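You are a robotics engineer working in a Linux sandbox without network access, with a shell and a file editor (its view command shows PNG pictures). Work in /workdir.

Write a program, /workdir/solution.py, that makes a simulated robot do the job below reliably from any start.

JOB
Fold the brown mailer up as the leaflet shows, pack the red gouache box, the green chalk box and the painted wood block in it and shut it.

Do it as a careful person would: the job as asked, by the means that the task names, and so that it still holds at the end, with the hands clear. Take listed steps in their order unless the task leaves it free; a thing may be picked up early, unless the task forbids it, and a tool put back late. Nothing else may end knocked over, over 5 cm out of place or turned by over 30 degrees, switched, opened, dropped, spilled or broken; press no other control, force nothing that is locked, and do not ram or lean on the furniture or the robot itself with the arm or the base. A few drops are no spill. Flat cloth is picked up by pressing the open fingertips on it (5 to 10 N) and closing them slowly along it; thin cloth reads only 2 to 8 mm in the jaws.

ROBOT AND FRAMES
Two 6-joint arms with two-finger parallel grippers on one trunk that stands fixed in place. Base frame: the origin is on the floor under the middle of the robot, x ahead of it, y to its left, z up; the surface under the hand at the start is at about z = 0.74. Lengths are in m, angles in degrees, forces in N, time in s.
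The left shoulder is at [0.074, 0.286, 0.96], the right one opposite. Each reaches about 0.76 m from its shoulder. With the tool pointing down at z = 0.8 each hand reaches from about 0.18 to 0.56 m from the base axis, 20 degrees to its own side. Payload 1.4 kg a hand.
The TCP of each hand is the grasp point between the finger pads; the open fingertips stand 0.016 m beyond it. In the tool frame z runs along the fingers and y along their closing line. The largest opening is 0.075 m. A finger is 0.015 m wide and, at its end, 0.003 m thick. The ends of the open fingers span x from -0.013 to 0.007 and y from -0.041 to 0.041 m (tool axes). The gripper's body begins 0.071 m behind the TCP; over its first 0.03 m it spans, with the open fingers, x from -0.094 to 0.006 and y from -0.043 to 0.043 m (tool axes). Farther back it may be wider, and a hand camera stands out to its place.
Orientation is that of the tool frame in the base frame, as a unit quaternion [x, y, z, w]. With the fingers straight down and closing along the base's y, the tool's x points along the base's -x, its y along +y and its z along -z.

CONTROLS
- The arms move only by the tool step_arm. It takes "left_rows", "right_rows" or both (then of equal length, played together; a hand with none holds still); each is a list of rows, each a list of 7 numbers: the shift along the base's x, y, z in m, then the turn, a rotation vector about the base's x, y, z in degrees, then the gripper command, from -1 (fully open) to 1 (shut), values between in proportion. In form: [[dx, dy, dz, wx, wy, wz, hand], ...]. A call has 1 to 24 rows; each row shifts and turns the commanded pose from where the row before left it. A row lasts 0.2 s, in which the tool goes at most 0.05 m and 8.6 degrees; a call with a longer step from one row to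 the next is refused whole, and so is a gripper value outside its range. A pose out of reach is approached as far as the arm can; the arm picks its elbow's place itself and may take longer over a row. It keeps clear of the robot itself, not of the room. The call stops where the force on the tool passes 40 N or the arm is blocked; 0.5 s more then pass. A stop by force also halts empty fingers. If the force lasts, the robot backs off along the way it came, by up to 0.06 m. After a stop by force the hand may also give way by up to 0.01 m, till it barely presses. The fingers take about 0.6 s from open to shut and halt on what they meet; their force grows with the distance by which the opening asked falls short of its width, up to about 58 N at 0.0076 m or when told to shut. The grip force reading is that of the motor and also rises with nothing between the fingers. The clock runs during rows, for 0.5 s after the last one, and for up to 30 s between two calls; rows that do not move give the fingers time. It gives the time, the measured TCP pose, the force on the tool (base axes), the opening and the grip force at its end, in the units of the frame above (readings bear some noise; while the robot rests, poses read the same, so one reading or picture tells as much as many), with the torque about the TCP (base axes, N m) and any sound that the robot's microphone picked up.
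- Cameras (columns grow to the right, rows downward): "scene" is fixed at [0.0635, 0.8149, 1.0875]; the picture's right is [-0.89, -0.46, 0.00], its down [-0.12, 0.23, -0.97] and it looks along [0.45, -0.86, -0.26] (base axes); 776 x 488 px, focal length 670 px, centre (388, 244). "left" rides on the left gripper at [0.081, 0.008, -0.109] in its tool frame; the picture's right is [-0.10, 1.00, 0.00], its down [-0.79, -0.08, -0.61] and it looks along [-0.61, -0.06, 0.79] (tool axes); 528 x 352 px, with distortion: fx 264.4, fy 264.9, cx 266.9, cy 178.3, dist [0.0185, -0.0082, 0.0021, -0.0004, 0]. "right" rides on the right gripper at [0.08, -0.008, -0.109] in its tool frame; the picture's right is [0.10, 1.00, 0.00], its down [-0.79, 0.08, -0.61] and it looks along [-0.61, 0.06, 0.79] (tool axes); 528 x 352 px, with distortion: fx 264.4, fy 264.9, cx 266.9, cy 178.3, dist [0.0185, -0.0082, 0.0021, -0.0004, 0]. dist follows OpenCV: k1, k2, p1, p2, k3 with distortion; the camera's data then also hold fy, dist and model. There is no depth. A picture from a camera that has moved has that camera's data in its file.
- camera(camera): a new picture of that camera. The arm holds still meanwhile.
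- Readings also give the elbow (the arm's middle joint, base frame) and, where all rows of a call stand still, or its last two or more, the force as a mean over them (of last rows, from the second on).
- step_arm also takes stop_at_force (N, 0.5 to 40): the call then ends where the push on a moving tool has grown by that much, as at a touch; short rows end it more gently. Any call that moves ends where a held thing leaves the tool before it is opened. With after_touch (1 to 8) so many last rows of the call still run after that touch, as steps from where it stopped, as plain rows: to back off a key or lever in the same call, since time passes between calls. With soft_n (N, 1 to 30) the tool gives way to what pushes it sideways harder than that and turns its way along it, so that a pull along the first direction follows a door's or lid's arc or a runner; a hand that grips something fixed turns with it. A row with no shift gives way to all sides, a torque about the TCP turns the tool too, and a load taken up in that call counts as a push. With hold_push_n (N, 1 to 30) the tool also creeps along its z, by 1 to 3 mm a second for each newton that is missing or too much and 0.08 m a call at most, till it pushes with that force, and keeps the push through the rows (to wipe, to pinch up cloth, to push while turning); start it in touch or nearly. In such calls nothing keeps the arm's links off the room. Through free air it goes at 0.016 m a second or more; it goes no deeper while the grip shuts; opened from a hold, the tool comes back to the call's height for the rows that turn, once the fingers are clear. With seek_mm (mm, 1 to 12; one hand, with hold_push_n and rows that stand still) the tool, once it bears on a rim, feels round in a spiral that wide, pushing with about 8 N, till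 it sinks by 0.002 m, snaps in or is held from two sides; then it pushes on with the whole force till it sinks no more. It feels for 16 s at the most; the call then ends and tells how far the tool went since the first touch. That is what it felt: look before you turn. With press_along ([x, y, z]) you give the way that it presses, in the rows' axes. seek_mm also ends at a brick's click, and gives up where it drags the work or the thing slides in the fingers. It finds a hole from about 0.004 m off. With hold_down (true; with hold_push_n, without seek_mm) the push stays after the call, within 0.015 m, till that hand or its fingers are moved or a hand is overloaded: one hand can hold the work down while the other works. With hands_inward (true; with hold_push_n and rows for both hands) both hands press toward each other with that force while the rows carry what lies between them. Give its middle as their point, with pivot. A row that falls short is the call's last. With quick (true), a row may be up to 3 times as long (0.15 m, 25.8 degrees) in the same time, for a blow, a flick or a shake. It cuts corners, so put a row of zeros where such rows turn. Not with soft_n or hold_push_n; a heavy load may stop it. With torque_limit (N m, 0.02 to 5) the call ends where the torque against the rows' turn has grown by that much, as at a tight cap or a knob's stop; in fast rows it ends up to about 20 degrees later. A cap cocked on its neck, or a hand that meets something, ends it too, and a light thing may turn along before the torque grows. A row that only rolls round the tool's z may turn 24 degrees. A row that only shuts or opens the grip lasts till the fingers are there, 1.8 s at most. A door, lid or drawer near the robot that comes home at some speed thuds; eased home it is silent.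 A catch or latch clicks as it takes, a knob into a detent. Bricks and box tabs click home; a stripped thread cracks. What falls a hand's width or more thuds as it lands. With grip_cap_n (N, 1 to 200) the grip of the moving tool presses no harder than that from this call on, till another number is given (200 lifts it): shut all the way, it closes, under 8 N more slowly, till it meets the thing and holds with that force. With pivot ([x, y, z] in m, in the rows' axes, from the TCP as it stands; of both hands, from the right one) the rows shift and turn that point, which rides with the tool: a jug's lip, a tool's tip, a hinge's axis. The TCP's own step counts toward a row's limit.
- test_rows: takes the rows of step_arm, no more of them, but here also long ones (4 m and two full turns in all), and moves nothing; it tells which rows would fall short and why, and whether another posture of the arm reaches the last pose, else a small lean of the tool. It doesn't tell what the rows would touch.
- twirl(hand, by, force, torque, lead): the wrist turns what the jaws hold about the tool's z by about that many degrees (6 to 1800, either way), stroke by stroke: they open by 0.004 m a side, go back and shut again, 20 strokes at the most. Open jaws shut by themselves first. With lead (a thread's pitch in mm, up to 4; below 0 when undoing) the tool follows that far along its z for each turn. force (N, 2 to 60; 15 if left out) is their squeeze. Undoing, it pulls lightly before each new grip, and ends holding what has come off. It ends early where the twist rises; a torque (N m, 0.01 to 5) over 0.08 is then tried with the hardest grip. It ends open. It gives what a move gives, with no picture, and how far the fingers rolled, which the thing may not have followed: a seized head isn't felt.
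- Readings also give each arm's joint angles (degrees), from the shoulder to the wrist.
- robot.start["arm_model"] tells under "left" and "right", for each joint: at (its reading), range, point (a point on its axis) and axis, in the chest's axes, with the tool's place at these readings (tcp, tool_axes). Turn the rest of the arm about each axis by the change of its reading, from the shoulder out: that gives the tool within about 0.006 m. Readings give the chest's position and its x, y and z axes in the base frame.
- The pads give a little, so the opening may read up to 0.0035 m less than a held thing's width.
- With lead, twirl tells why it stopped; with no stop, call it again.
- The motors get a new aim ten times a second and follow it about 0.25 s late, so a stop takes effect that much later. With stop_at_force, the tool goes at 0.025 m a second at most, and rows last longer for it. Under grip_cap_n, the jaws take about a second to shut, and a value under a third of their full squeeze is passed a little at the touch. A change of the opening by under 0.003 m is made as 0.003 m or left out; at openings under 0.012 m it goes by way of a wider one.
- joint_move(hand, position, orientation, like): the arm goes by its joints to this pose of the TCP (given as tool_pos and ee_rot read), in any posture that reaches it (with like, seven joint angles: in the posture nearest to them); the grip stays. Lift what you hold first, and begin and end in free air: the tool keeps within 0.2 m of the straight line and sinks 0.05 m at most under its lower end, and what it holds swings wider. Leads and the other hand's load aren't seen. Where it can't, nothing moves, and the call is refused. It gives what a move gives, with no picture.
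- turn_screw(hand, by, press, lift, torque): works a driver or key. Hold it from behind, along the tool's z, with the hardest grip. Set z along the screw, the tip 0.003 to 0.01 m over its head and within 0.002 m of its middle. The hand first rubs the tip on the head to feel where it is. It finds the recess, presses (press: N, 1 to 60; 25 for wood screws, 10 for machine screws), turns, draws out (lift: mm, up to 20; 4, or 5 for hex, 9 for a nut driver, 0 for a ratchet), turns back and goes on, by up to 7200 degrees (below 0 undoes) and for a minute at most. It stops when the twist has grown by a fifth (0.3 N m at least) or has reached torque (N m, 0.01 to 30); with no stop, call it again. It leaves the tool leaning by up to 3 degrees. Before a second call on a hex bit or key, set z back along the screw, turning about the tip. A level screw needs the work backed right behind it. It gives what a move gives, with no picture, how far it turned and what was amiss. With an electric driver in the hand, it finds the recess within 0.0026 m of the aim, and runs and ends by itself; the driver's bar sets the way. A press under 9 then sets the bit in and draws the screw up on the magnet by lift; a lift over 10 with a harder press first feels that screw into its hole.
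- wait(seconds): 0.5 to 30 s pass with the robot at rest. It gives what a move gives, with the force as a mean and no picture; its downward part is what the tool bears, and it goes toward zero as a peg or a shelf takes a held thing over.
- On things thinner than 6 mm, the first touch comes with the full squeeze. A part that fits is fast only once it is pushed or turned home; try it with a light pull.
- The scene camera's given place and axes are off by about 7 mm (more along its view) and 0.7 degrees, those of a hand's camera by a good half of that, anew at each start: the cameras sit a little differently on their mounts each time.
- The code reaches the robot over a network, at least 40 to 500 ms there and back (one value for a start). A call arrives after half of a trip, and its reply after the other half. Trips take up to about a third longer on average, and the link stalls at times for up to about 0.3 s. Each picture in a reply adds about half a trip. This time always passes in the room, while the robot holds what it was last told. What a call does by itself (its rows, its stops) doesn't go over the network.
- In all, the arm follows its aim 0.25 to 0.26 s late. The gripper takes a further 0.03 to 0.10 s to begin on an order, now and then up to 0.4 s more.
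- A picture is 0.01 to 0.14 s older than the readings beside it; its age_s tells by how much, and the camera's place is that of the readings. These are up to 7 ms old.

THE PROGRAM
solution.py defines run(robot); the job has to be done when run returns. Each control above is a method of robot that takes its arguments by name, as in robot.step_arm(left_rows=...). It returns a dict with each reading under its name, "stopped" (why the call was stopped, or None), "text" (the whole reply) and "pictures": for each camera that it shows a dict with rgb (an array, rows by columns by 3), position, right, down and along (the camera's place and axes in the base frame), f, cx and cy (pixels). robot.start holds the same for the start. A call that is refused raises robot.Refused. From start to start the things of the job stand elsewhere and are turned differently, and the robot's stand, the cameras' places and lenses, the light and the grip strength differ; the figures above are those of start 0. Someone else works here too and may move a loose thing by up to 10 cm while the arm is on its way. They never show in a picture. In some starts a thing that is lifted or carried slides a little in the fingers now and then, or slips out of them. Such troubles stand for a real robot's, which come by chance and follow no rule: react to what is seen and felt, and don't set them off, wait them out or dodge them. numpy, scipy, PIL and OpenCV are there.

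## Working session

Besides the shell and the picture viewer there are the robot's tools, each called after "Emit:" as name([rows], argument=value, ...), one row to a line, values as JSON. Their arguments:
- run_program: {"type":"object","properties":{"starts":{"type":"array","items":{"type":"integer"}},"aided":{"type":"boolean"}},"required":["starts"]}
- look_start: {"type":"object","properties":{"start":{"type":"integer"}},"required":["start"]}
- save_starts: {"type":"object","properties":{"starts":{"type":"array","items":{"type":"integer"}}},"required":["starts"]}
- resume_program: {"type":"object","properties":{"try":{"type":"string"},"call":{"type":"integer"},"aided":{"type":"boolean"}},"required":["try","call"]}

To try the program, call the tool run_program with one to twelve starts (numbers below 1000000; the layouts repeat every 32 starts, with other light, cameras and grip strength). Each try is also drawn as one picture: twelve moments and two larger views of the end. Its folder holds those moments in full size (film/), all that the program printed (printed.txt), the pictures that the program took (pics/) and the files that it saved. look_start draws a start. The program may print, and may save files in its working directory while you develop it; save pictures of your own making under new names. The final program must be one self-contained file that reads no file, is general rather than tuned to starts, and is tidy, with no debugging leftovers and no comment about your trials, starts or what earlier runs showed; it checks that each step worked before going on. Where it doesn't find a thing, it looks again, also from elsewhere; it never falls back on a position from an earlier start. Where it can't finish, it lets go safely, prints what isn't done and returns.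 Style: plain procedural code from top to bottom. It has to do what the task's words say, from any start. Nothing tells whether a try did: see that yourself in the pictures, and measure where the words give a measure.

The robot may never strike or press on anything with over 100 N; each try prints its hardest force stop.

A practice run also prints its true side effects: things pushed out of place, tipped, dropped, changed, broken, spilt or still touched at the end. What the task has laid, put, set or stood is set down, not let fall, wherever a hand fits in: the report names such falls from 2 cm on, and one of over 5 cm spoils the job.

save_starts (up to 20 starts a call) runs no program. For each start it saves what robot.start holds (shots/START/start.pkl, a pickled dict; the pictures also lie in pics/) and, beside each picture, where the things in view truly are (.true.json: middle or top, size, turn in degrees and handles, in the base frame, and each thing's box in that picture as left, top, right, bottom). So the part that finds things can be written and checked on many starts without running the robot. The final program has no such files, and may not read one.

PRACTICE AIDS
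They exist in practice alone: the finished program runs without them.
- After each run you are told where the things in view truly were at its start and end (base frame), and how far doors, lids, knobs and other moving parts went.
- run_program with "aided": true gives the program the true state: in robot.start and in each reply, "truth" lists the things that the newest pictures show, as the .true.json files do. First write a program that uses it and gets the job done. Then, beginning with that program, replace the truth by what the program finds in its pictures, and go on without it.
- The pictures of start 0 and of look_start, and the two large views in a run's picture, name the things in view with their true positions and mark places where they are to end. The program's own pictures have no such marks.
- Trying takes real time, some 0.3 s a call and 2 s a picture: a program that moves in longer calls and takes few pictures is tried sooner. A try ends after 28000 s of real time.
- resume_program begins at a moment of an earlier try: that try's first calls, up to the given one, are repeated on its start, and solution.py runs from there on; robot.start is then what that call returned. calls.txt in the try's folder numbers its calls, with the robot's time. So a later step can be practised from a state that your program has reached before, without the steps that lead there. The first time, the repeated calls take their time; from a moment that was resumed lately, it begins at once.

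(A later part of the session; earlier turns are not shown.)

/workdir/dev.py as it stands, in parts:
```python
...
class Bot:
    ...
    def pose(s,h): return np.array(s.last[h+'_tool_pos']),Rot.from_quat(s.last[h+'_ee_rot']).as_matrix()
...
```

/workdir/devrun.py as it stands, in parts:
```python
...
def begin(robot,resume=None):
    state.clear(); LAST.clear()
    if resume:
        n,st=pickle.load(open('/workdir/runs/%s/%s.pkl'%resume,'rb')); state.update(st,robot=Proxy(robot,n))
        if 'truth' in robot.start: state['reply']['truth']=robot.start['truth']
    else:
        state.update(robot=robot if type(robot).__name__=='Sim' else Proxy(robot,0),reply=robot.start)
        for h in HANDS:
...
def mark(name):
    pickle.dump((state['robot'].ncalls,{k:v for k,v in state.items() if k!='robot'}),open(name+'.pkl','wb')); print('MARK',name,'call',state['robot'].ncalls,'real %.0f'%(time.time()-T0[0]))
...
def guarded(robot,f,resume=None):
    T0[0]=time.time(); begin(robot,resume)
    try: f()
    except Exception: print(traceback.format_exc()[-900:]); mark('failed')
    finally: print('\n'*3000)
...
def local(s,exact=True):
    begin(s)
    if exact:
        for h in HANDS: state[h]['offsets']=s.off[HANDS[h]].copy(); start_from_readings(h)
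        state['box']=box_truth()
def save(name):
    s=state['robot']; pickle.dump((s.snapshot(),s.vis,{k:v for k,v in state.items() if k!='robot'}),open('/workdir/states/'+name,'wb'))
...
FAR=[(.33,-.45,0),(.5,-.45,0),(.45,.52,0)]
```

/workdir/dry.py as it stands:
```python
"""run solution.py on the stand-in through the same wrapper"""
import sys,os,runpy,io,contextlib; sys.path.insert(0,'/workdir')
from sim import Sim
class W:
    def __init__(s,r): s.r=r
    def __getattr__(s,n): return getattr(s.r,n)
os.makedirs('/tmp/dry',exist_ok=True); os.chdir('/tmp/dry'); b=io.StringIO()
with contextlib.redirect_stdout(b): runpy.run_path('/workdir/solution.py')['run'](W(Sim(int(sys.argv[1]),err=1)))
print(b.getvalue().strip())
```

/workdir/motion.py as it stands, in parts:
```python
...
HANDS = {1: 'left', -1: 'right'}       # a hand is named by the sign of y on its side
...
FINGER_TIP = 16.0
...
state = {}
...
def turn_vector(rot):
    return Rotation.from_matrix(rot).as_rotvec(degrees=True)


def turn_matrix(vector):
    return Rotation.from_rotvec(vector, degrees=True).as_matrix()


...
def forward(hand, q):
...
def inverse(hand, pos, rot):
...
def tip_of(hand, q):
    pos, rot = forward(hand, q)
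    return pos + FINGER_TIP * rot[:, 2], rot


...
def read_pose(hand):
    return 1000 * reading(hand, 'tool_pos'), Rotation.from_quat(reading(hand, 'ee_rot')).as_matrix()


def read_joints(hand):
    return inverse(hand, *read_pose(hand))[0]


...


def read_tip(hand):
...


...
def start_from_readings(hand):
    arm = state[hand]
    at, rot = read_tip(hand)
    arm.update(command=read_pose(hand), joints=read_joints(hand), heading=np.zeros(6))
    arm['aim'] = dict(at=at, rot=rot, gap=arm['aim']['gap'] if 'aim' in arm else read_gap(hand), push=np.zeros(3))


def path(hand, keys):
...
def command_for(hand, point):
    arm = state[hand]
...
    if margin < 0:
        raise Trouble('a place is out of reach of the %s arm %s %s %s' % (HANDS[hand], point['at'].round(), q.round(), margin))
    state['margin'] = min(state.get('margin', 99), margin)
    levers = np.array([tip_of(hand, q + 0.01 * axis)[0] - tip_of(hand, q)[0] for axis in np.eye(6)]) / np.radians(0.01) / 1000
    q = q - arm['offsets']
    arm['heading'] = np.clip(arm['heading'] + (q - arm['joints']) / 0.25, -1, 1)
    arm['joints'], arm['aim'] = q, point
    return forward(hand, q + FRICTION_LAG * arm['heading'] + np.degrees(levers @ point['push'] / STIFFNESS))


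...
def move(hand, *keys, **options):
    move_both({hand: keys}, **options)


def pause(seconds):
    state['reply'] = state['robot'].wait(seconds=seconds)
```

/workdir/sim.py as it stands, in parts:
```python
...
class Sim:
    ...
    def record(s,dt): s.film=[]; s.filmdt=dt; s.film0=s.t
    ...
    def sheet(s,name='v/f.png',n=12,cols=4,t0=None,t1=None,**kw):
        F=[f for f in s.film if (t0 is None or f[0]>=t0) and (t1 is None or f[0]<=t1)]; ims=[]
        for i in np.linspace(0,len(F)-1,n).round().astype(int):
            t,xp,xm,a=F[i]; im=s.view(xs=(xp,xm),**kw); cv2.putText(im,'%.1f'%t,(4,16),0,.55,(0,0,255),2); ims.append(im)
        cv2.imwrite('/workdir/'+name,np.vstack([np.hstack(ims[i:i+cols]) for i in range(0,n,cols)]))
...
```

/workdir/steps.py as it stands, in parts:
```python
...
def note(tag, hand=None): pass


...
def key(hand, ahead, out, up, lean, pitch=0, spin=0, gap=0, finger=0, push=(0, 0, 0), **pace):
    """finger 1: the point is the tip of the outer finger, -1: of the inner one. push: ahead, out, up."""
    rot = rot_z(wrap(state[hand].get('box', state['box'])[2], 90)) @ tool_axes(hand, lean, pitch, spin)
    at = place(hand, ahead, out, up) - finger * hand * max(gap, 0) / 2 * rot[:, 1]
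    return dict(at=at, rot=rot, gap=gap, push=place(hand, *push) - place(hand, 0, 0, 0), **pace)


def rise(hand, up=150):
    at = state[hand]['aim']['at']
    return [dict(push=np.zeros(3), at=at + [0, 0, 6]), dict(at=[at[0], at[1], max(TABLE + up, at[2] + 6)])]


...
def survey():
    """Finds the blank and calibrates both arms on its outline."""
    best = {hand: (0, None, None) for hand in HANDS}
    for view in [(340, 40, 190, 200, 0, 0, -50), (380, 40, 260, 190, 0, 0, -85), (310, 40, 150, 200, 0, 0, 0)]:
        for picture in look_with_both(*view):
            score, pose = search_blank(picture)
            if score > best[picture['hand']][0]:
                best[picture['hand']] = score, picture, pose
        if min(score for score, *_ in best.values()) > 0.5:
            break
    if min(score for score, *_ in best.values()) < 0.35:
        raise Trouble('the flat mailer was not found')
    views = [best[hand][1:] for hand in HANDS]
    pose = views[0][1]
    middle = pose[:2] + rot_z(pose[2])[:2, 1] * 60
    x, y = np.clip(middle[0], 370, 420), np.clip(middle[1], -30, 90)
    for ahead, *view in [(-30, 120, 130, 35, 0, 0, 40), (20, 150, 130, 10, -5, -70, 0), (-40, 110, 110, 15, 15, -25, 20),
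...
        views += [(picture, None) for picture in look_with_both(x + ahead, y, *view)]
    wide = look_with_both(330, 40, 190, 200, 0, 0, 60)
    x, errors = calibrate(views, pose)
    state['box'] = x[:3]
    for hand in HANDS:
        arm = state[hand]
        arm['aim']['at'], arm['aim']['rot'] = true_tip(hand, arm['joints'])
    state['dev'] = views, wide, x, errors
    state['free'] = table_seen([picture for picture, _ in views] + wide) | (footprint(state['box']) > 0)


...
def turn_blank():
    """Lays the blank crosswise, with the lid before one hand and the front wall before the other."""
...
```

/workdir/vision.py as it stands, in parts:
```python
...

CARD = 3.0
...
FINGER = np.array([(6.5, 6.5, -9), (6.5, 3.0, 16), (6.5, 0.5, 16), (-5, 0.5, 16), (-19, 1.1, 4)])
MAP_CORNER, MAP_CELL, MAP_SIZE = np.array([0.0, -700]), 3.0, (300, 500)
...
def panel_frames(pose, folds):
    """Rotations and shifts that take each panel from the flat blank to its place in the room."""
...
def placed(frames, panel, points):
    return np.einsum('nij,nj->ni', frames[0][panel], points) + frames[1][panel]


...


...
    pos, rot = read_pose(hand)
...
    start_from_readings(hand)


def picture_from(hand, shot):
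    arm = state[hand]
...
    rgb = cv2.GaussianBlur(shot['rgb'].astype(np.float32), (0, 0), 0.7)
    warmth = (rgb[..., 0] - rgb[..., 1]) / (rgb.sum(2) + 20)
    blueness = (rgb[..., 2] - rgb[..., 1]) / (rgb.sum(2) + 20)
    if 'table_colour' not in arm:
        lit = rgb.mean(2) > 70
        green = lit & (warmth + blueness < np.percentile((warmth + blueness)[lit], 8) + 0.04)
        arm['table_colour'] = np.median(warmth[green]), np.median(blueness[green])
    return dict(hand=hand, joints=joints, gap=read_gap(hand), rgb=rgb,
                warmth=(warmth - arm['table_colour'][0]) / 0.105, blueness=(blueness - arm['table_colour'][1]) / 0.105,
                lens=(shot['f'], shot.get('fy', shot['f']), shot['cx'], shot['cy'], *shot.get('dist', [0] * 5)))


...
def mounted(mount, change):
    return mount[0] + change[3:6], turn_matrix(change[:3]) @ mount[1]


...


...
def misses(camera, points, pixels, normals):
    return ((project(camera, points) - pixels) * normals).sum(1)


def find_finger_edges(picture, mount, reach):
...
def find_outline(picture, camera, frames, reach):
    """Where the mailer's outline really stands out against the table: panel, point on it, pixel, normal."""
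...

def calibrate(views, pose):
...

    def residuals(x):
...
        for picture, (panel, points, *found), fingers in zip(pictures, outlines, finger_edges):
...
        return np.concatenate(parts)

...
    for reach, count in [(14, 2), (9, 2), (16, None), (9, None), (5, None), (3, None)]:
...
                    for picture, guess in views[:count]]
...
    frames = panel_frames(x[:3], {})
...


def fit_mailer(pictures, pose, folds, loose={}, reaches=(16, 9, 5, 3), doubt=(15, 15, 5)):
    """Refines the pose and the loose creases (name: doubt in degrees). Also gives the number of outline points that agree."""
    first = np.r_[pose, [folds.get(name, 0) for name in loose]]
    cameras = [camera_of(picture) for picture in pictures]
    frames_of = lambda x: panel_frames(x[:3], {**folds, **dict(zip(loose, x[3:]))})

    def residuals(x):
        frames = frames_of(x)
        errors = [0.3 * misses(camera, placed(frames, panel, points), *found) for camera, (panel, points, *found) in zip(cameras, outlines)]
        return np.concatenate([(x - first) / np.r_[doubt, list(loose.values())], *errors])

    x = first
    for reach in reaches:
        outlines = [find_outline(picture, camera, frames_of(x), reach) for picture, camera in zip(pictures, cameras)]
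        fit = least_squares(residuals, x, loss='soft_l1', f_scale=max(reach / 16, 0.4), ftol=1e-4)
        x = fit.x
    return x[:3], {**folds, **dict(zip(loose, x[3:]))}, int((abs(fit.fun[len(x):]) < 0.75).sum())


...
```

```bash
cd /workdir && python3 - <<'E'
import re
m=open('motion.py').read()
m=m.replace("""def read_tip(hand):
    return tip_of(hand, read_joints(hand) + state[hand]['offsets'])
""","""def true_tip(hand, q):
    at, rot = tip_of(hand, q + state[hand]['offsets'])
    return at + state[hand]['shift'], rot


def read_tip(hand):
    return true_tip(hand, read_joints(hand))
""")
m=m.replace("q, margin = inverse(hand, point['at'] - FINGER_TIP * point['rot'][:, 2], point['rot'])","q, margin = inverse(hand, point['at'] - arm['shift'] - FINGER_TIP * point['rot'][:, 2], point['rot'])")
open('motion.py','w').write(m)
v=open('vision.py').read()
v=v.replace("""def picture_from(hand, shot):
    pos, rot = read_pose(hand)
    axes = np.array([shot['right'], shot['down'], shot['along']]).T
    arm = state[hand]
    arm.setdefault('mount', (rot.T @ (1000 * np.array(shot['position']) - pos), turn_matrix(turn_vector(rot.T @ axes))))
""","""def given_camera(shot):
    return 1000 * np.array(shot['position']), turn_matrix(turn_vector(np.array([shot['right'], shot['down'], shot['along']]).T))


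def start_arm(hand):
    pos, rot = read_pose(hand)
    eye, axes = given_camera(state['reply']['pictures'][HANDS[hand]])
    mount = rot.T @ (eye - pos), rot.T @ axes
    state[hand] = dict(offsets=np.zeros(6), shift=np.zeros(3), mount=mount, given_mount=mount)
    start_from_readings(hand)


def picture_from(hand, shot):
    arm = state[hand]
    eye, axes = given_camera(shot)
    rot = axes @ arm['given_mount'][1].T
    joints = inverse(hand, eye - rot @ arm['given_mount'][0], rot)[0] - BACKLASH * arm['heading']
""")
v=v.replace("return dict(hand=hand, joints=read_joints(hand), heading=arm['heading'], gap","return dict(hand=hand, joints=joints, gap")
v=v.replace("CARD = 3.0\n","CARD = 3.0\nBACKLASH = np.array([0.15, 0.07, 0, 0.1, 0.1, 0.15])\n")
v=v.replace("""def camera_of(picture, offsets=None, mount=None):
    arm = state[picture['hand']]
    pos, rot = forward(picture['hand'], picture['joints'] + (arm['offsets'] if offsets is None else offsets))
    mount = mount or arm['mount']
    return pos + rot @ mount[0], rot @ mount[1], picture['lens']
""","""def camera_of(picture, arm=None):
    arm = arm or state[picture['hand']]
    pos, rot = forward(picture['hand'], picture['joints'] + arm['offsets'])
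    return pos + arm['shift'] + rot @ arm['mount'][0], rot @ arm['mount'][1], picture['lens']
""")
a=v.index("def calibrate("); b=v.index("def fit_mailer(")
v=v[:a]+'''def calibrate(views, pose):
    """Fits both arms' joint offsets and places, their cameras' mounts and the blank's pose. views: a picture and a first guess of the pose in it."""
    def arms_of(x):
        return {hand: dict(offsets=own[:6], shift=own[12:], mount=mounted(state[hand]['given_mount'], own[6:12]))
                for hand, own in zip(HANDS, np.split(x[3:], 2))}

    def residuals(x):
        frames, arms, parts = panel_frames(x[:3], {}), arms_of(x), [x[3:] / np.tile(np.repeat([3, 3.5, 0.3, 3.5, 8], 3), 2)]
        for picture, (panel, points, *found), fingers in zip(pictures, outlines, finger_edges):
            arm = arms[picture['hand']]
            parts.append(0.3 * misses(camera_of(picture, arm), placed(frames, panel, points), *found))
            parts.append(0.5 * misses((*arm['mount'], picture['lens']), *fingers))
        for picture in pictures[-2:]:
            arm = arms[picture['hand']]
            parts.append((forward(picture['hand'], picture['joints'] + arm['offsets'])[0] + arm['shift'] - forward(picture['hand'], picture['joints'])[0]) / 8)
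        return np.concatenate(parts)

    x = np.r_[pose, np.zeros(30)]
    for reach, count in [(14, 2), (9, 2), (16, None), (9, None), (5, None), (3, None)]:
        pictures, arms = [picture for picture, _ in views[:count]], arms_of(x)
        outlines = [find_outline(picture, camera_of(picture, arms[picture['hand']]), panel_frames(guess if reach == 14 else x[:3], {}), reach)
                    for picture, guess in views[:count]]
        finger_edges = [find_finger_edges(picture, arms[picture['hand']]['mount'], reach) for picture in pictures]
        x = least_squares(residuals, x, loss='soft_l1', f_scale=max(reach / 8, 0.6), ftol=1e-4, x_scale='jac').x
    for hand, arm in arms_of(x).items():
        state[hand].update(arm)
    frames = panel_frames(x[:3], {})
    return x, [misses(camera_of(picture), placed(frames, panel, points), *found) for picture, (panel, points, *found) in zip(pictures, outlines)]


'''+v[b:]
open('vision.py','w').write(v)
s=open('steps.py').read()
s=s.replace("tip_of(hand, arm['joints'] + arm['offsets'])","true_tip(hand, arm['joints'])")
s=s.replace("""(10, 110, 110, 45, -10, 20, 60), (-10, 150, 90, 15, -5, -40, 0)]:""","""(10, 110, 110, 45, -10, 20, 60), (-30, 110, 60, 40, 5, -10, 0), (30, 170, 70, 5, 20, -80, 0),
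                         (20, 130, 170, 20, 10, -45, 75), (-20, 190, 60, 0, 0, -20, 30), (-10, 150, 90, 15, -5, -40, 0)]:""")
open('steps.py','w').write(s)
d=open('devrun.py').read()
d=d.replace("for h in HANDS: state[h]=dict(offsets=np.zeros(6)); start_from_readings(h)","""for h in HANDS:
            if robot.start['pictures']: start_arm(h)
            else: state[h]=dict(offsets=np.zeros(6),shift=np.zeros(3)); start_from_readings(h)""")
open('devrun.py','w').write(d)
E
cat > solution.py <<'E'
import sys; sys.path.insert(0,'/workdir')
from devrun import *
def go():
    t=time.process_time(); survey(); views,wide,x,errors=state.pop('dev'); note('survey')
    print('cpu %.1f'%(time.process_time()-t),x[3:18],x[18:],[('%d:%.1f'%(len(e),abs(e).mean())) for e in errors]); mark('survey')
    turn_blank(); mark('turned')
def run(robot): guarded(robot,go)
E
time python3 dry.py 15 | cut -c1-250
```

```text
33  30 survey box(1,2,0)
cpu 26.0 [-0.8  0.   0.6 -1.6 -1.1 -0.3  0.3 -0.1  0.1  4.6 -0.8  0.5 -1.9 -0.3  1.9] [-0.5 -0.5  0.8 -2.2 -0.6 -0.4  0.6 -0.3  0.1 -0.2 -0.4  0.6 -3.6 -0.   1. ] ['235:0.6', '204:1.0', '169:0.6', '171:0.8', '234:0.9', '205:0.9', '211:0.5', '185:0.8'
MARK survey call 33 real 25
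far 785.0 goal [400. -50.   0.]
[-113   90] [200   0]
 34  35 press  l e(-1,-1,1) w0 F(-1,2,11) g0 r e(-2,2,0) w1 F(0,0,8) g0
 35  37 drag   l e(1,0,1) w0 F(3,-1,5) g0 r e(-13,3,0) w3 F(-5,2,8) g0 box(1,6,10)
 36  39 drag   l e(3,2,1) w1 F(3,0,5) g0 r e(13,-6,1) w3 F(-1,1,2) g0 box(-2,9,21)
 37  40 drag   l e(1,0,0) w0 F(3,0,4) g0 r e(-1,3,0) w0 F(-2,2,4) g0 box(-7,7,30)
 38  41 drag   l e(0,0,0) w0 F(3,0,5) g0 r e(0,2,0) w0 F(-1,2,5) g0
 42  45 seen   box(0,2,0)
   wanted [399.7 -51.9 -43. ] got [392.6 -48.8 -55.5] 384
[-113   90] [113 -90]
 43  49 press  l e(0,1,1) w0 F(0,1,7) g0 r e(-2,0,0) w1 F(0,0,6) g0
 44  50 drag   l e(5,0,1) w1 F(3,-1,5) g0 r e(-9,-5,0) w2 F(-4,-2,7) g0 box(0,4,6)
 45  51 drag   l e(0,1,0) w0 F(3,-1,5) g0 r e(11,6,0) w3 F(-1,-1,3) g0 box(5,4,16)
 46  53 drag   l e(-2,1,0) w0 F(1,-1,1) g0 r e(-2,3,0) w1 F(-3,0,6) g0 box(1,2,22)
 47  54 drag   l e(-4,2,0) w1 F(2,-1,3) g0 r e(-1,3,0) w1 F(-3,0,6) g0
 51  57 seen   box(0,3,0)
   wanted [396.3 -49.4 -27.8] got [392.8 -49.5 -33.1] 426
[-108  185] [113 -90]
 52  61 press  l e(-1,2,1) w0 F(-1,1,10) g0 r e(0,2,0) w1 F(0,0,6) g0
 53  63 drag   l e(2,5,1) w1 F(2,3,5) g0 r e(-3,7,0) w1 F(-2,4,7) g0 box(3,5,8)
 54  65 drag   l e(0,0,1) w0 F(2,3,6) g0 r e(2,-2,1) w1 F(-1,2,4) g0 box(10,9,20)
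 55  67 drag   l e(2,0,1) w1 F(1,3,7) g0 r e(3,-1,1) w1 F(0,2,4) g0 box(12,10,28)
 56  68 drag   l e(2,0,1) w1 F(1,3,6) g0 r e(3,-2,1) w1 F(0,2,4) g0
 60  72 seen   box(1,3,0)
   wanted [400. -50.  -0.] got [403.8 -42.4  -5.6] 402
[108 185] [113 -90]
 61  76 press  l e(-1,1,2) w0 F(-1,0,9) g0 r e(-1,1,1) w1 F(-1,0,8) g0
 62  77 drag   l e(2,1,2) w0 F(3,0,5) g0 r e(-2,2,1) w1 F(-3,1,6) g0 box(0,2,2)
 63  78 drag   l e(2,1,2) w1 F(3,0,5) g0 r e(-2,2,1) w1 F(-3,1,6) g0 box(-1,1,3)
 64  79 drag   l e(2,2,2) w0 F(3,1,5) g0 r e(-2,2,0) w1 F(-3,2,6) g0 box(-1,-1,4)
 65  80 drag   l e(2,2,2) w0 F(3,1,5) g0 r e(-1,2,1) w1 F(-3,2,5) g0
 69  83 seen   box(-1,2,0)
   wanted [400. -50.  -0.] got [403.2 -44.8  -1.5] 417
MARK turned call 69 real 67
real	1m8.879s
user	1m8.797s
sys	0m0.278s
```

Emit:
run_program(starts=[15,12], aided=true)

```text
start 15: the program ran to its end; ended at 96 s after 69 calls; force stops 0; side effects: none; picture: runs/020_start15/film.png
truly, at the start (base frame, m): brown mailer middle [0.4, -0.052, 0.741], turned -86.0 degrees; red gouache box middle [0.382, -0.353, 0.748], turned -162.0 degrees; brown mailer inside top [0.404, -0.051, 0.743], turned -86.0 degrees; green chalk box middle [0.55, -0.374, 0.748], turned -155.0 degrees; painted wood block middle [0.47, 0.342, 0.748], turned 14.0 degrees; brown mailer left front ear middle [0.303, 0.055, 0.741], turned to -0.0 degrees (shut 90.0, open 0.0); brown mailer left outer wall middle [0.391, 0.074, 0.741], turned to -0.0 degrees (shut 90.0, open 0.0); brown mailer left wall top middle [0.389, 0.111, 0.741], turned to 0.0 degrees (shut 90.0, open 0.0); brown mailer left inner wall middle [0.386, 0.149, 0.741], turned to 0.0 degrees (shut 90.0, open 0.0); brown mailer front wall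 middle [0.309, -0.058, 0.741], turned to 0.0 degrees (shut 90.0, open 0.0); brown mailer left back ear middle [0.482, 0.067, 0.741], turned to 0.0 degrees (shut 90.0, open 0.0); brown mailer right front ear middle [0.318, -0.17, 0.741], turned to -0.0 degrees (shut 90.0, open 0.0); brown mailer back wall middle [0.491, -0.045, 0.741], turned to -0.0 degrees (shut 90.0, open 0.0); brown mailer right outer wall middle [0.408, -0.177, 0.741], turned to -0.0 degrees (shut 90.0, open 0.0); brown mailer left lid wing middle [0.573, 0.065, 0.741], turned to 0.0 degrees (shut 90.0, open 0.0); brown mailer right wall top middle [0.411, -0.215, 0.741], turned to 0.0 degrees (shut 90.0, open 0.0)
truly, at the end (base frame, m): brown mailer middle [0.401, -0.054, 0.742], turned -1.0 degrees; red gouache box middle [0.382, -0.353, 0.748], turned -162.0 degrees; brown mailer inside top [0.401, -0.05, 0.743], turned -1.0 degrees; green chalk box middle [0.55, -0.374, 0.748], turned -155.0 degrees; painted wood block middle [0.47, 0.342, 0.748], turned 14.0 degrees; brown mailer left lid wing middle [0.299, 0.128, 0.742], turned to 0.0 degrees (shut 90.0, open 0.0); brown mailer lid middle [0.405, 0.126, 0.741], turned to 0.0 degrees (shut 90.0, open 0.0); brown mailer front wall middle [0.4, -0.145, 0.742], turned to 0.0 degrees (shut 90.0, open 0.0); brown mailer left front ear middle [0.287, -0.142, 0.742], turned to 0.0 degrees (shut 90.0, open 0.0); brown mailer tuck flap middle [0.406, 0.212, 0.742], turned to 0.0 degrees (shut 90.0, open 0.0); brown mailer left outer wall middle [0.276, -0.052, 0.742], turned to -0.0 degrees (shut 90.0, open 0.0); brown mailer back wall middle [0.403, 0.037, 0.742], turned to -0.0 degrees (shut 90.0, open 0.0); brown mailer left back ear middle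 [0.29, 0.038, 0.742], turned to 0.0 degrees (shut 90.0, open 0.0); brown mailer left wall top middle [0.238, -0.051, 0.742], turned to -0.0 degrees (shut 90.0, open 0.0); brown mailer right lid wing middle [0.51, 0.124, 0.742], turned to 0.0 degrees (shut 90.0, open 0.0); brown mailer left inner wall middle [0.201, -0.05, 0.742], turned to -0.0 degrees (shut 90.0, open 0.0)
truly, parts that move: brown mailer left front ear turns from 90 (shut) to 0 (open) degrees: -0 at the start, -0 to -0 on the way, 0 at the end; brown mailer left outer wall turns from 90 (shut) to 0 (open) degrees: -0 at the start, -0 to -0 on the way, -0 at the end; brown mailer left wall top turns from 90 (shut) to 0 (open) degrees: 0 at the start, 0 to 0 on the way, -0 at the end; brown mailer left inner wall turns from 90 (shut) to 0 (open) degrees: 0 at the start, 0 to 0 on the way, -0 at the end; brown mailer front wall turns from 90 (shut) to 0 (open) degrees: 0 at the start, 0 to 0 on the way, 0 at the end; brown mailer left back ear turns from 90 (shut) to 0 (open) degrees: 0 at the start, 0 to 0 on the way, 0 at the end; brown mailer right front ear turns from 90 (shut) to 0 (open) degrees: -0 at the start, -0 to -0 on the way, -0 at the end; brown mailer back wall turns from 90 (shut) to 0 (open) degrees: -0 at the start, -0 to -0 on the way, -0 at the end

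start 12: the program ran to its end; ended at 117 s after 81 calls; force stops 0; side effects: none; picture: runs/020_start12/film.png
truly, at the start (base frame, m): brown mailer middle [0.461, 0.027, 0.741], turned -96.0 degrees; red gouache box middle [0.418, -0.347, 0.748], turned 174.0 degrees; brown mailer inside top [0.465, 0.027, 0.743], turned -96.0 degrees; green chalk box middle [0.578, -0.342, 0.748], turned 33.0 degrees; painted wood block middle [0.526, 0.372, 0.748], turned -101.0 degrees; brown mailer left front ear middle [0.384, 0.149, 0.741], turned to -0.0 degrees (shut 90.0, open 0.0); brown mailer front wall middle [0.371, 0.037, 0.741], turned to 0.0 degrees (shut 90.0, open 0.0); brown mailer left outer wall middle [0.475, 0.152, 0.741], turned to -0.0 degrees (shut 90.0, open 0.0); brown mailer left wall top middle [0.479, 0.19, 0.741], turned to 0.0 degrees (shut 90.0, open 0.0); brown mailer right front ear middle [0.36, -0.075, 0.741], turned to -0.0 degrees (shut 90.0, open 0.0); brown mailer left inner wall middle [0.483, 0.227, 0.741], turned to 0.0 degrees (shut 90.0, open 0.0); brown mailer left back ear middle [0.563, 0.13, 0.741], turned to 0.0 degrees (shut 90.0, open 0.0); brown mailer right outer wall middle [0.448, -0.098, 0.741], turned to -0.0 degrees (shut 90.0, open 0.0); brown mailer back wall middle [0.552, 0.017, 0.741], turned to -0.0 degrees (shut 90.0, open 0.0); brown mailer right wall top middle [0.444, -0.135, 0.741], turned to 0.0 degrees (shut 90.0, open 0.0); brown mailer right back ear middle [0.539, -0.094, 0.741], turned to 0.0 degrees (shut 90.0, open 0.0)
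truly, at the end (base frame, m): brown mailer middle [0.405, 0.088, 0.742], turned -179.0 degrees; red gouache box middle [0.418, -0.347, 0.748], turned 174.0 degrees; brown mailer inside top [0.405, 0.084, 0.743], turned -179.0 degrees; green chalk box middle [0.578, -0.342, 0.748], turned 33.0 degrees; painted wood block middle [0.526, 0.372, 0.748], turned -101.0 degrees; brown mailer right lid wing middle [0.302, -0.093, 0.742], turned to -0.1 degrees (shut 90.0, open 0.0); brown mailer lid middle [0.407, -0.092, 0.742], turned to 0.2 degrees (shut 90.0, open 0.0); brown mailer front wall middle [0.404, 0.179, 0.742], turned to -0.5 degrees (shut 90.0, open 0.0); brown mailer right front ear middle [0.292, 0.177, 0.742], turned to -0.4 degrees (shut 90.0, open 0.0); brown mailer tuck flap middle [0.408, -0.178, 0.742], turned to 0.0 degrees (shut 90.0, open 0.0); brown mailer right outer wall middle [0.28, 0.087, 0.742], turned to -0.0 degrees (shut 90.0, open 0.0); brown mailer right back ear middle [0.293, -0.003, 0.742], turned to 0.0 degrees (shut 90.0, open 0.0); brown mailer back wall middle [0.406, -0.003, 0.742], turned to 0.2 degrees (shut 90.0, open 0.0); brown mailer right wall top middle [0.242, 0.086, 0.742], turned to -0.0 degrees (shut 90.0, open 0.0); brown mailer left lid wing middle [0.512, -0.091, 0.742], turned to 0.1 degrees (shut 90.0, open 0.0); brown mailer right inner wall middle [0.205, 0.086, 0.742], turned to 0.0 degrees (shut 90.0, open 0.0)
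truly, parts that move: brown mailer left front ear turns from 90 (shut) to 0 (open) degrees: -0 at the start, -0 to -0 on the way, 0 at the end; brown mailer front wall turns from 90 (shut) to 0 (open) degrees: 0 at the start, -1.1 to 0 on the way, -0.5 at the end; brown mailer left outer wall turns from 90 (shut) to 0 (open) degrees: -0 at the start, -0 to -0 on the way, 0 at the end; brown mailer left wall top turns from 90 (shut) to 0 (open) degrees: 0 at the start, 0 to 0 on the way, 0 at the end; brown mailer right front ear turns from 90 (shut) to 0 (open) degrees: -0 at the start, -5.6 to -0 on the way, -0.4 at the end; brown mailer left inner wall turns from 90 (shut) to 0 (open) degrees: 0 at the start, 0 to 0 on the way, -0 at the end; brown mailer left back ear turns from 90 (shut) to 0 (open) degrees: 0 at the start, 0 to 0 on the way, 0 at the end; brown mailer right outer wall turns from 90 (shut) to 0 (open) degrees: -0 at the start, -0 to -0 on the way, -0 at the end
```

```bash
cd /workdir && for s in 15 12; do grep -v '^$' runs/020_start$s/printed.txt | cut -c1-420; done
```

```text
 33  35 survey box(-1,-5,0)
cpu 8.7 [ 0.4 -0.8  0.7 -0.1  3.7 -2.7 -0.1 -0.3  0.   1.7 -0.5 -4.4  2.3 -4.3 -3.7] [  0.5   0.1  -0.8  -3.   -1.    6.3  -0.3  -0.3  -0.5  -0.1  -2.7  -5.4 -12.5  -7.4  -1.5] ['156:0.7', '200:0.6', '161:0.6', '151:0.5', '226:0.5', '197:0.4', '165:0.5', '177:0.5', '134:0.7', '112:0.6', '160:0.7', '151:0.8', '192:0.8', '176:0.9', '222:1.1', '200:1.1', '120:1.0', '122:0.8', '227:1.2', '191:1.1']
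MARK survey call 33 real 103
far 780.0 goal [400. -50.   0.]
[-113   90] [200   0]
 34  46 press  l e(1,2,-1) w1 F(0,0,6) g0 r e(-2,-1,-1) w1 F(0,1,8) g0
 35  48 drag   l e(0,2,-1) w1 F(5,-2,4) g0 r e(-6,0,-1) w1 F(-5,1,7) g0 box(-4,-5,11)
 36  50 drag   l e(-2,1,-1) w1 F(4,-2,3) g0 r e(5,-1,1) w2 F(-5,1,4) g0 box(-2,-5,25)
 37  51 drag   l e(-4,1,-1) w2 F(4,0,3) g0 r e(1,0,2) w1 F(-5,2,5) g0 box(-3,-5,35)
 38  52 drag   l e(-7,1,-1) w2 F(4,-1,3) g0 r e(1,-1,1) w1 F(-4,2,6) g0
 42  56 seen   box(-2,-5,-1)
   wanted [400.7 -48.3 -42.9] got [399.  -47.7 -50.3] 374
[-108  185] [113 -90]
 43  60 press  l e(1,1,-1) w1 F(0,-1,8) g0 r e(-3,2,-1) w1 F(1,0,9) g0
 44  62 drag   l e(-2,5,-1) w1 F(4,-4,4) g0 r e(-3,0,-1) w1 F(-4,-2,7) g0 box(-3,-2,7)
 45  63 drag   l e(0,2,-1) w1 F(3,-3,4) g0 r e(0,2,0) w1 F(-4,-2,6) g0 box(-1,-1,15)
 46  64 drag   l e(-1,0,-1) w1 F(4,-2,4) g0 r e(-1,1,0) w1 F(-5,-1,8) g0 box(0,-2,21)
 47  66 drag   l e(-4,2,-1) w2 F(5,-3,3) g0 r e(1,2,0) w1 F(-4,-2,8) g0
 51  69 seen   box(-2,-6,0)
   wanted [399.5 -48.8 -25.1] got [400.  -45.4 -28. ] 394
[-108  185] [113 -90]
 52  73 press  l e(-1,-2,-2) w1 F(0,0,6) g0 r e(1,2,0) w1 F(0,2,8) g0
 53  75 drag   l e(-6,-5,-1) w2 F(3,2,3) g0 r e(3,2,1) w1 F(-4,3,6) g0 box(-1,-6,8)
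 54  77 drag   l e(0,3,-2) w1 F(2,3,4) g0 r e(2,1,1) w1 F(-3,6,7) g0 box(3,-3,14)
 55  79 drag   l e(1,-2,-1) w1 F(3,2,4) g0 r e(5,-2,1) w1 F(-1,5,6) g0 box(6,-2,22)
 56  80 drag   l e(1,-2,-1) w2 F(2,1,2) g0 r e(4,-2,1) w1 F(1,4,7) g0
 60  84 seen   box(-2,-5,0)
   wanted [400. -50.   0.] got [407.9 -41.9  -5.9] 376
[108 185] [113 -90]
 61  88 press  l e(1,3,0) w2 F(-2,-1,8) g0 r e(-2,0,1) w1 F(-1,0,10) g0
 62  90 drag   l e(5,2,0) w2 F(5,-1,5) g0 r e(-2,-2,1) w1 F(-2,3,7) g0 box(-3,-7,1)
 63  90 drag   l e(2,0,0) w2 F(5,0,5) g0 r e(-1,-1,1) w1 F(-5,2,9) g0 box(-5,-9,3)
 64  91 drag   l e(0,0,0) w1 F(5,0,6) g0 r e(0,-1,1) w1 F(-5,1,7) g0 box(-6,-12,5)
 65  92 drag   l e(-2,0,0) w1 F(5,0,5) g0 r e(0,-1,1) w1 F(-4,1,8) g0
 69  96 seen   box(-2,-4,0)
   wanted [400. -50.   0.] got [402.8 -49.8  -0.8] 383
MARK turned call 69 real 328
 36  42 survey box(2,-1,0) margin5
cpu 10.2 [-0.2 -0.7  0.8  1.2  0.3  1.7  0.2 -0.4  0.3  1.1  1.7 -2.7  5.5  0.2 -5.4] [ 0.5 -0.6  0.3 -1.1 -0.5 -3.5 -0.7 -0.4 -0.3  1.2 -3.1  1.9 -2.9 -4.3 -4.5] ['190:0.6', '230:0.4', '184:0.4', '204:0.4', '222:0.6', '222:0.6', '223:0.7', '218:0.4', '152:0.8', '134:0.4', '204:0.7', '216:0.7', '200:0.9', '211:0.8', '212:0.8', '222:1.0', '127:0.8', '132:0.5', '207:0.9', '224:0.5']
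MARK survey call 36 real 120
far 785.0 goal [400.  90. 180.]
[-113  -90] [200   0]
 37  51 press  l e(-3,1,-2) w1 F(-1,1,6) g0 r e(-3,-1,-2) w1 F(-1,-1,6) g0
 38  53 drag   l e(0,2,-2) w1 F(-3,-2,7) g0 r e(-7,0,-2) w2 F(4,1,3) g0 box(-3,5,-12)
 39  55 drag   l e(1,3,-2) w1 F(-4,-2,6) g0 r e(1,-1,-1) w1 F(4,-1,3) g0 box(-7,13,-22)
 40  58 drag   l e(0,0,-2) w1 F(-4,-1,4) g0 r e(-11,0,-6) w2 F(2,-3,-1) g0 box(-9,15,-30)
 41  59 drag   l e(1,0,-2) w1 F(-4,-1,4) g0 r e(-7,-4,-6) w3 F(1,-1,-2) g0
 45  63 seen   box(3,-1,-1)
   wanted [ 429.3   58.9 -137.8] got [ 447.    43.6 -125.3] 425
[-113  -90] [113  90]
 46  67 press  l e(-2,-1,-3) w1 F(1,-1,7) g0 r e(-3,0,-1) w1 F(-1,0,6) g0
 47  69 drag   l e(1,3,-2) w2 F(-3,-2,6) g0 r e(-4,1,-1) w1 F(3,-3,3) g0 box(-1,4,-9)
 48  70 drag   l e(1,2,-1) w1 F(-3,-2,6) g0 r e(-1,2,-1) w1 F(4,-2,4) g0 box(-6,9,-16)
 49  72 drag   l e(0,1,-1) w1 F(-4,-1,5) g0 r e(0,2,-1) w1 F(4,0,3) g0 box(-12,13,-23)
 50  73 drag   l e(1,1,-1) w1 F(-2,-2,5) g0 r e(-9,6,-1) w2 F(1,-2,1) g0 box(-14,14,-24)
 54  76 seen   box(5,0,-1)
   wanted [ 423.5   66.8 -152.7] got [ 428.3   57.6 -148.1] 401
[-113  -90] [108 185]
 55  81 press  l e(-1,1,-2) w1 F(0,-1,9) g0 r e(-1,1,-2) w1 F(1,1,7) g0
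 56  82 drag   l e(2,-3,-1) w1 F(-4,2,6) g0 r e(-5,-3,-1) w2 F(3,3,4) g0 box(1,6,-11)
 57  84 drag   l e(-1,0,-1) w1 F(-3,3,7) g0 r e(-16,-7,-4) w3 F(2,0,-1) g0 box(0,9,-15)
 58  86 drag   l e(1,1,-1) w1 F(-2,5,6) g0 r e(10,0,-3) w2 F(2,0,2) g0 box(5,7,-17)
 59  87 drag   l e(1,1,-1) w1 F(-2,5,5) g0 r e(9,0,-3) w3 F(3,1,0) g0
 63  91 seen   box(5,0,-1)
   wanted [ 400.   90. -180.] got [ 429.3   64.8 -163.5] 364
[113 -90] [108 185]
 64  96 press  l e(-2,1,-2) w1 F(1,1,6) g0 r e(-2,-3,-2) w1 F(0,0,5) g0
 65  97 drag   l e(-1,5,-2) w1 F(0,-4,2) g0 r e(-10,-4,-2) w2 F(3,1,2) g0 box(-7,6,-6)
 66  99 drag   l e(-1,8,-2) w2 F(1,-2,1) g0 r e(2,-1,-1) w1 F(4,2,3) g0 box(-14,17,-9)
 67 100 drag   l e(0,6,-2) w2 F(1,-3,0) g0 r e(2,-1,-1) w1 F(3,0,4) g0 box(-19,21,-12)
 68 101 drag   l e(0,6,-2) w2 F(0,-1,0) g0 r e(2,-1,-1) w2 F(3,1,3) g0
 72 105 seen   box(6,0,-1)
   wanted [ 400.   90. -180.] got [ 403.7   86.  -174.8] 299
[113 -90] [108 185]
 73 109 press  l e(-3,0,-4) w1 F(0,0,6) g0 r e(-3,-1,-2) w1 F(0,-1,8) g0 rfe=-3 tilt1
 74 110 drag   l e(-5,2,-4) w1 F(-1,-2,4) g0 r e(-3,-1,-1) w1 F(4,-1,3) g0 rfe=-5 box(3,0,-3) tilt1
 75 111 drag   l e(-5,2,-3) w1 F(-2,-2,6) g0 r e(-3,-2,-1) w1 F(3,0,3) g0 tilt1
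 76 112 drag   l e(-4,1,-4) w1 F(-3,-1,4) g0 r e(-3,-1,-1) w1 F(4,1,4) g0 box(1,2,-4) tilt1
 77 113 drag   l e(-4,2,-4) w1 F(-4,-2,4) g0 r e(-3,-1,-1) w2 F(2,1,4) g0 tilt1
 81 117 seen   rfe=0 box(6,0,-1)
   wanted [ 400.   90. -180.] got [ 399.3   88.1 -178.2] 291
MARK turned call 81 real 406
```

```bash
cd /workdir && cat >> steps.py <<'E'


def hold(hand, ahead, out, lean, pitch=0, force=12, over=110):
    k = lambda up, **more: key(hand, ahead, out, up, lean, pitch, **more)
    return [k(over), k(25), k(12, rows=2), k(CARD, step=3), k(CARD, push=(0, 0, -force), rows=3)]


def lift_edge(hand, ahead, hinge, length, first=32, second=50):
    """Gets a fingertip under the edge of a flat flap and creases it so far that it stays off the table."""
    edge = hinge + length
    k = lambda out, up, **more: key(hand, ahead, out, up, 15, gap=38, finger=1, **more)
    arc = lambda a, r, f=0, **more: k(hinge + r * cos(a), r * sin(a), push=(0, -f * cos(a), -f * sin(a)), **more)
    move(hand, k(edge + 8, 60), k(edge + 8, 20), k(edge + 8, 8, rows=2), k(edge + 8, 0, step=3), k(edge + 8, 0, push=(0, 0, -1.5), rows=2))
    note('land', hand)
    move(hand, k(edge, 0, push=(0, -1.5, -1.5), step=3), k(edge, 0, push=(0, -6, -1.5), rows=3))
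    note('push', hand)
    move(hand, arc(0, length, 6), arc(4, length, 6), *[arc(a, length, 6) for a in np.linspace(10, first, 4)])
    note('first', hand)
    move(hand, arc(first, length + 8, rows=2), k(edge + 8, length * sin(first)), k(edge + 8, 8), k(edge + 8, 0, step=3))
    note('back', hand)
    move(hand, k(edge - 6, 0, step=4, push=(0, -1, 0)), arc(15, length - 8, rows=2), arc(30, length - 10, rows=2), arc(second, length - 12, rows=2))
    note('second', hand)
    move(hand, arc(second - 15, length + 5), k(edge + 20, 35))
    note('set', hand)


def front_wall(hand, angle=143):
    move(-hand, *hold(-hand, 10, 40, 40))
    note('hold', -hand)
    lift_edge(hand, 25, 56.5, 68.5)
    arc = lambda a, lean, r=52, **more: key(hand, 10, 56.5 + r * cos(a) + 3 * sin(a), 1.5 + r * sin(a) - 3 * cos(a), lean, **more)
    move(hand, key(hand, 10, 145, 25, 45), key(hand, 10, 140, 9, 45), arc(12, 45, 58, rows=2),
         *[arc(a, min(45, 45 - (a - 80) * .4)) for a in np.linspace(25, angle, 9)])
    note('over', hand)
    pause(6)
    move(hand, *[arc(a, 30) for a in np.linspace(angle, 70, 4)[1:]], key(hand, 10, 110, 110, 30))
    note('free', hand)
    move(-hand, *rise(-hand, 120))


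def back_wall(hand, angle=140):
    move(-hand, *hold(-hand, 0, 18, 22, over=120))
    note('hold', -hand)
    lift_edge(hand, 0, 235.3, 63.7, second=58)
    k = lambda out, up, lean=50, **more: key(hand, -20, out, up, lean, **more)
    arc = lambda a, lean, r=52, **more: k(56.5 + r * cos(a) + 3 * sin(a), 1.5 + r * sin(a) - 3 * cos(a), lean, **more)
    move(hand, k(315, 25, 45), k(310, 9, 45), k(283, 8, 45, step=12), k(268, 25, step=12), k(245, 60, step=15), k(215, 80, step=15))
    note('up', hand)
    move(hand, k(170, 75, step=15), k(130, 58, step=15), arc(45, 50, step=15))
    note('in', hand)
    move(hand, *[arc(a, 50 - max(a - 80, 0) * .3) for a in np.linspace(55, angle, 8)])
    note('over', hand)
    pause(6)
    move(hand, *[arc(a, 55) for a in np.linspace(angle, 70, 4)[1:]], k(150, 40, 60), k(260, 60, 60), k(300, 120, 30))
    note('free', hand)
    move(-hand, *rise(-hand, 120))
E
cat > t1.py <<'E'
from devrun import *
from sim import Sim
s=Sim(15,mailer=(.40,-.05,0),items=FAR,render=False); local(s)
try:
    front_wall(-1); save('front'); s.record(.5); back_wall(1); save('back')
except Trouble as e: print(e)
s.sheet(az=175,el=15,dist=.8,at=(.4,.05,.85),t0=s.t-22)
E
python3 t1.py
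```

```text
  2   4 hold   l e(0,2,1) w1 F(0,1,14) g0  {lf1|base 7 lf-1|base 7}
  3   9 land   r e(-2,-3,1) w1 F(0,0,4) g38  {rf-1|table 6}
  4  11 push   r e(-1,0,1) w0 F(-1,7,3) g38  {rf-1|table 21 rf-1|F 3}
  5  13 first  r e(-1,1,-1) w0 F(0,6,3) g38 F=30  {rf-1|F 7}
  6  15 back   r e(-5,3,1) w1 F(-1,1,6) g38 F=7  {rf-1|F 4 rf-1|table 8}
  7  17 second r e(-1,8,1) w2 F(0,3,1) g38 F=48  {rf-1|table 9 rf-1|F 4}
  8  18 set    r e(1,4,0) w1 F(0,0,0) g38 F=17  {rf-1|F 2}
  9  22 over   r e(-1,5,4) w1 F(0,2,3) g0 F=135 rfe=-2 lfe=-2  {rf1|F 2 rf-1|F 2}
 11  30 free   r e(5,1,6) w1 F(0,0,0) g0 F=78 rfe=0 lfe=0  {rf1|F 2 rf-1|F 2}
 13  35 hold   r e(-3,-3,0) w0 F(-2,2,21) g0  {rf1|base 10 rf-1|base 10}
 14  39 land   l e(0,3,1) w0 F(0,0,10) g38  {lf1|table 11}
 15  41 push   l e(0,10,0) w2 F(0,9,14) g38 box(1,-1,0)  {lf1|table 14}
 16  43 first  l e(-1,1,-3) w1 F(0,4,2) g38 T=27  {lf1|table 7 lf1|T 9}
 17  45 back   l e(-1,4,0) w1 F(0,1,8) g38 T=6  {lf1|T 5 lf1|table 8}
 18  48 second l e(2,6,-1) w3 F(0,0,0) g38 box(2,-2,0)  {lf1|table 13 lf1|T 2}
 19  49 set    l e(-1,8,-3) w2 F(0,0,0) g38  {}
 20  53 up     l e(0,-1,1) w0 F(0,0,0) g0 T=26  {lf1|T 6 lf-1|T 6}
 21  55 in     l e(-3,-1,-2) w0 F(0,0,0) g0 box(3,-3,0)  {}
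 22  58 over   l e(-2,-2,0) w0 F(0,0,0) g0  {}
 24  68 free   l e(2,-1,3) w1 F(0,0,0) g0 box(4,-5,0)  {}
```

View /workdir/v/f.png

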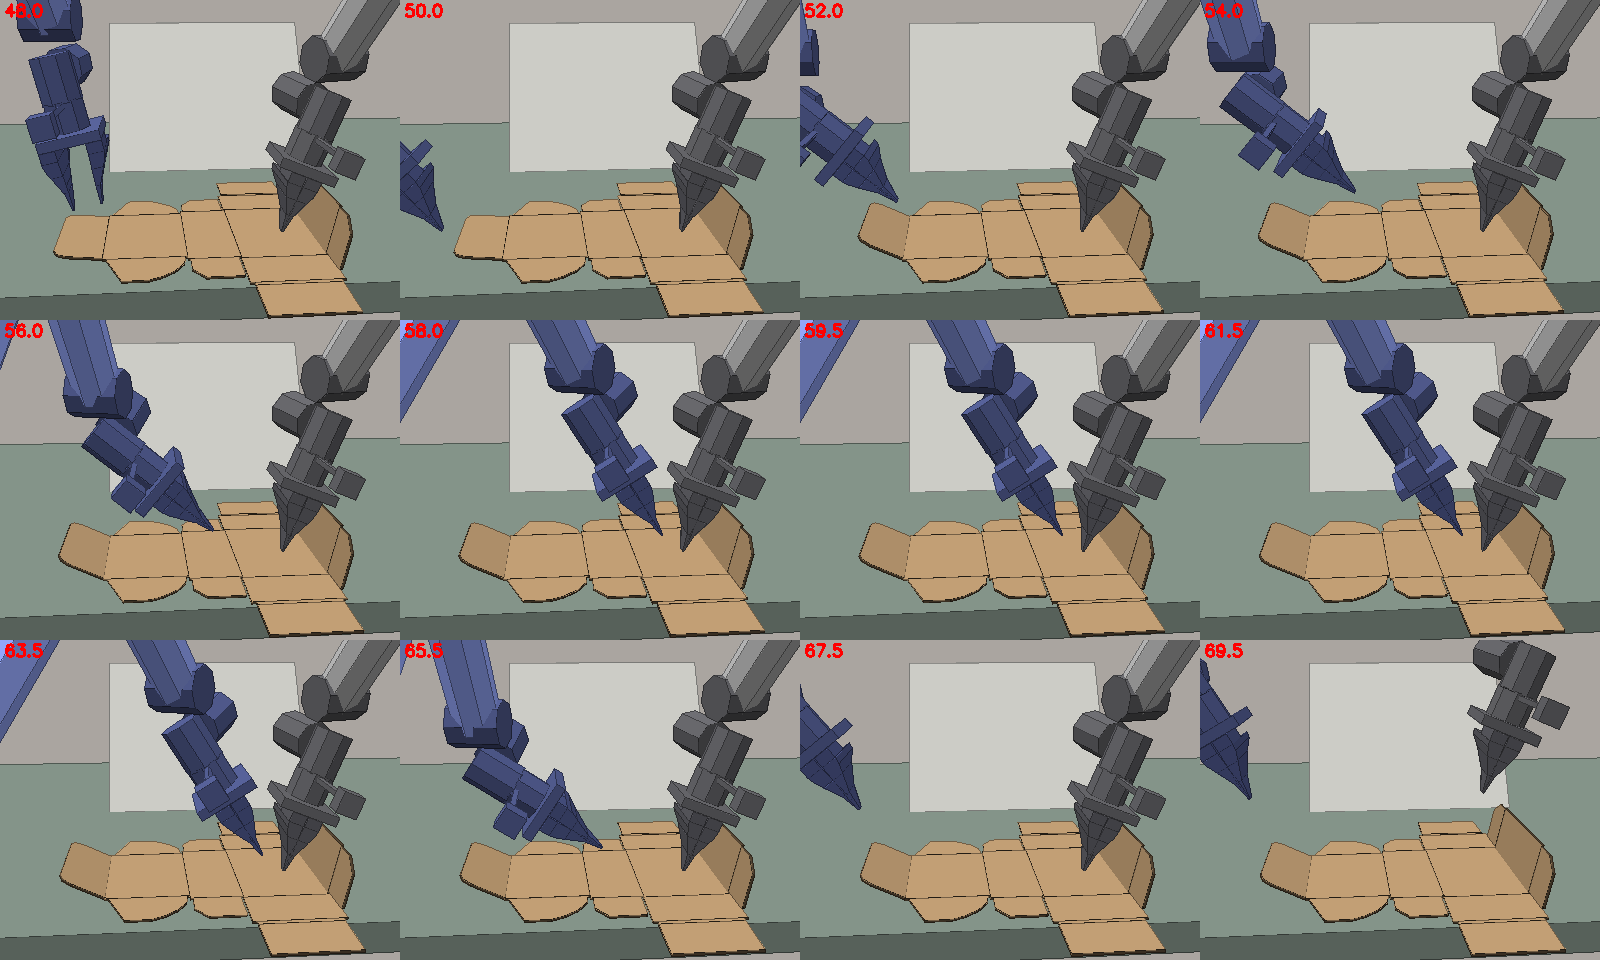

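```bash
cd /workdir && python3 - <<'E'
s=open('steps.py').read()
a=s.index("def lift_edge("); b=s.index("def front_wall(")
s=s[:a]+'''def lift_edge(hand, ahead, hinge, length, tops=(30, 58)):
    """Presses a fingertip against the edge of a flat flap and takes it up, so that it stays off the table."""
    edge = hinge + length
    k = lambda out, up, **more: key(hand, ahead, out, up, 15, gap=38, finger=1, **more)
    arc = lambda a, r, f=0, **more: k(hinge + r * cos(a), r * sin(a), push=(0, -f * cos(a), -f * sin(a)), **more)
    for top in tops:
        move(hand, k(edge + 16, 45), k(edge + 16, 16), k(edge + 14, 7, rows=2), k(edge + 5, 0, step=3), k(edge, 0, push=(0, -1.5, -1), step=3))
        note('land', hand)
        move(hand, k(edge, 0, push=(0, -6, -1), rows=3))
        note('push', hand)
        move(hand, arc(0, length, 6), arc(4, length, 6), *[arc(a, length, 6 - a / 15) for a in np.linspace(10, top, top // 8)])
        note('lift', hand)
        move(hand, arc(top, length, rows=2), arc(top - 10, length + 12, rows=2))
    move(hand, k(edge + 20, 35))
    note('set', hand)


'''+s[b:]
open('steps.py','w').write(s)
E
python3 t1.py
```

```text
  2   4 hold   l e(0,2,1) w1 F(0,1,14) g0  {lf1|base 7 lf-1|base 7}
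  3   9 land   r e(-1,0,1) w0 F(-1,4,2) g38  {rf-1|table 18 rf-1|F 4}
  4  10 push   r e(-1,0,1) w0 F(-1,6,2) g38  {rf-1|F 3}
  5  12 lift   r e(-1,1,-1) w0 F(0,5,2) g38 F=28  {rf-1|F 5}
  7  16 land   r e(0,-1,1) w0 F(-1,2,2) g38 F=6  {rf-1|F 5 rf-1|table 8}
  8  17 push   r e(0,-2,1) w0 F(-1,6,2) g38  {rf-1|table 3 rf-1|F 5}
  9  20 lift   r e(0,-1,-6) w0 F(0,1,-1) g38 F=58  {rf-1|table 1 rf-1|F 6}
 11  22 set    r e(-2,3,-2) w1 F(0,0,0) g38 F=23  {rf-1|F 2}
 12  26 over   r e(-1,6,3) w1 F(0,2,4) g0 F=135 rfe=-2 lfe=-2  {rf1|F 2 rf-1|F 2}
 14  34 free   r e(5,1,6) w1 F(0,0,0) g0 F=78 rfe=0 lfe=0  {rf1|F 2 rf-1|F 2}
 16  39 hold   r e(-3,-3,0) w0 F(-2,2,20) g0  {rf1|base 10 rf-1|base 10}Traceback (most recent call last):
  File "/workdir/t1.py", line 5, in <module>
    front_wall(-1); save('front'); s.record(.5); back_wall(1); save('back')
                                                 ~~~~~~~~~^^^
  File "/workdir/steps.py", line 178, in back_wall
    lift_edge(hand, 0, 235.3, 63.7, second=58)
    ~~~~~~~~~^^^^^^^^^^^^^^^^^^^^^^^^^^^^^^^^^
TypeError: lift_edge() got an unexpected keyword argument 'second'
```

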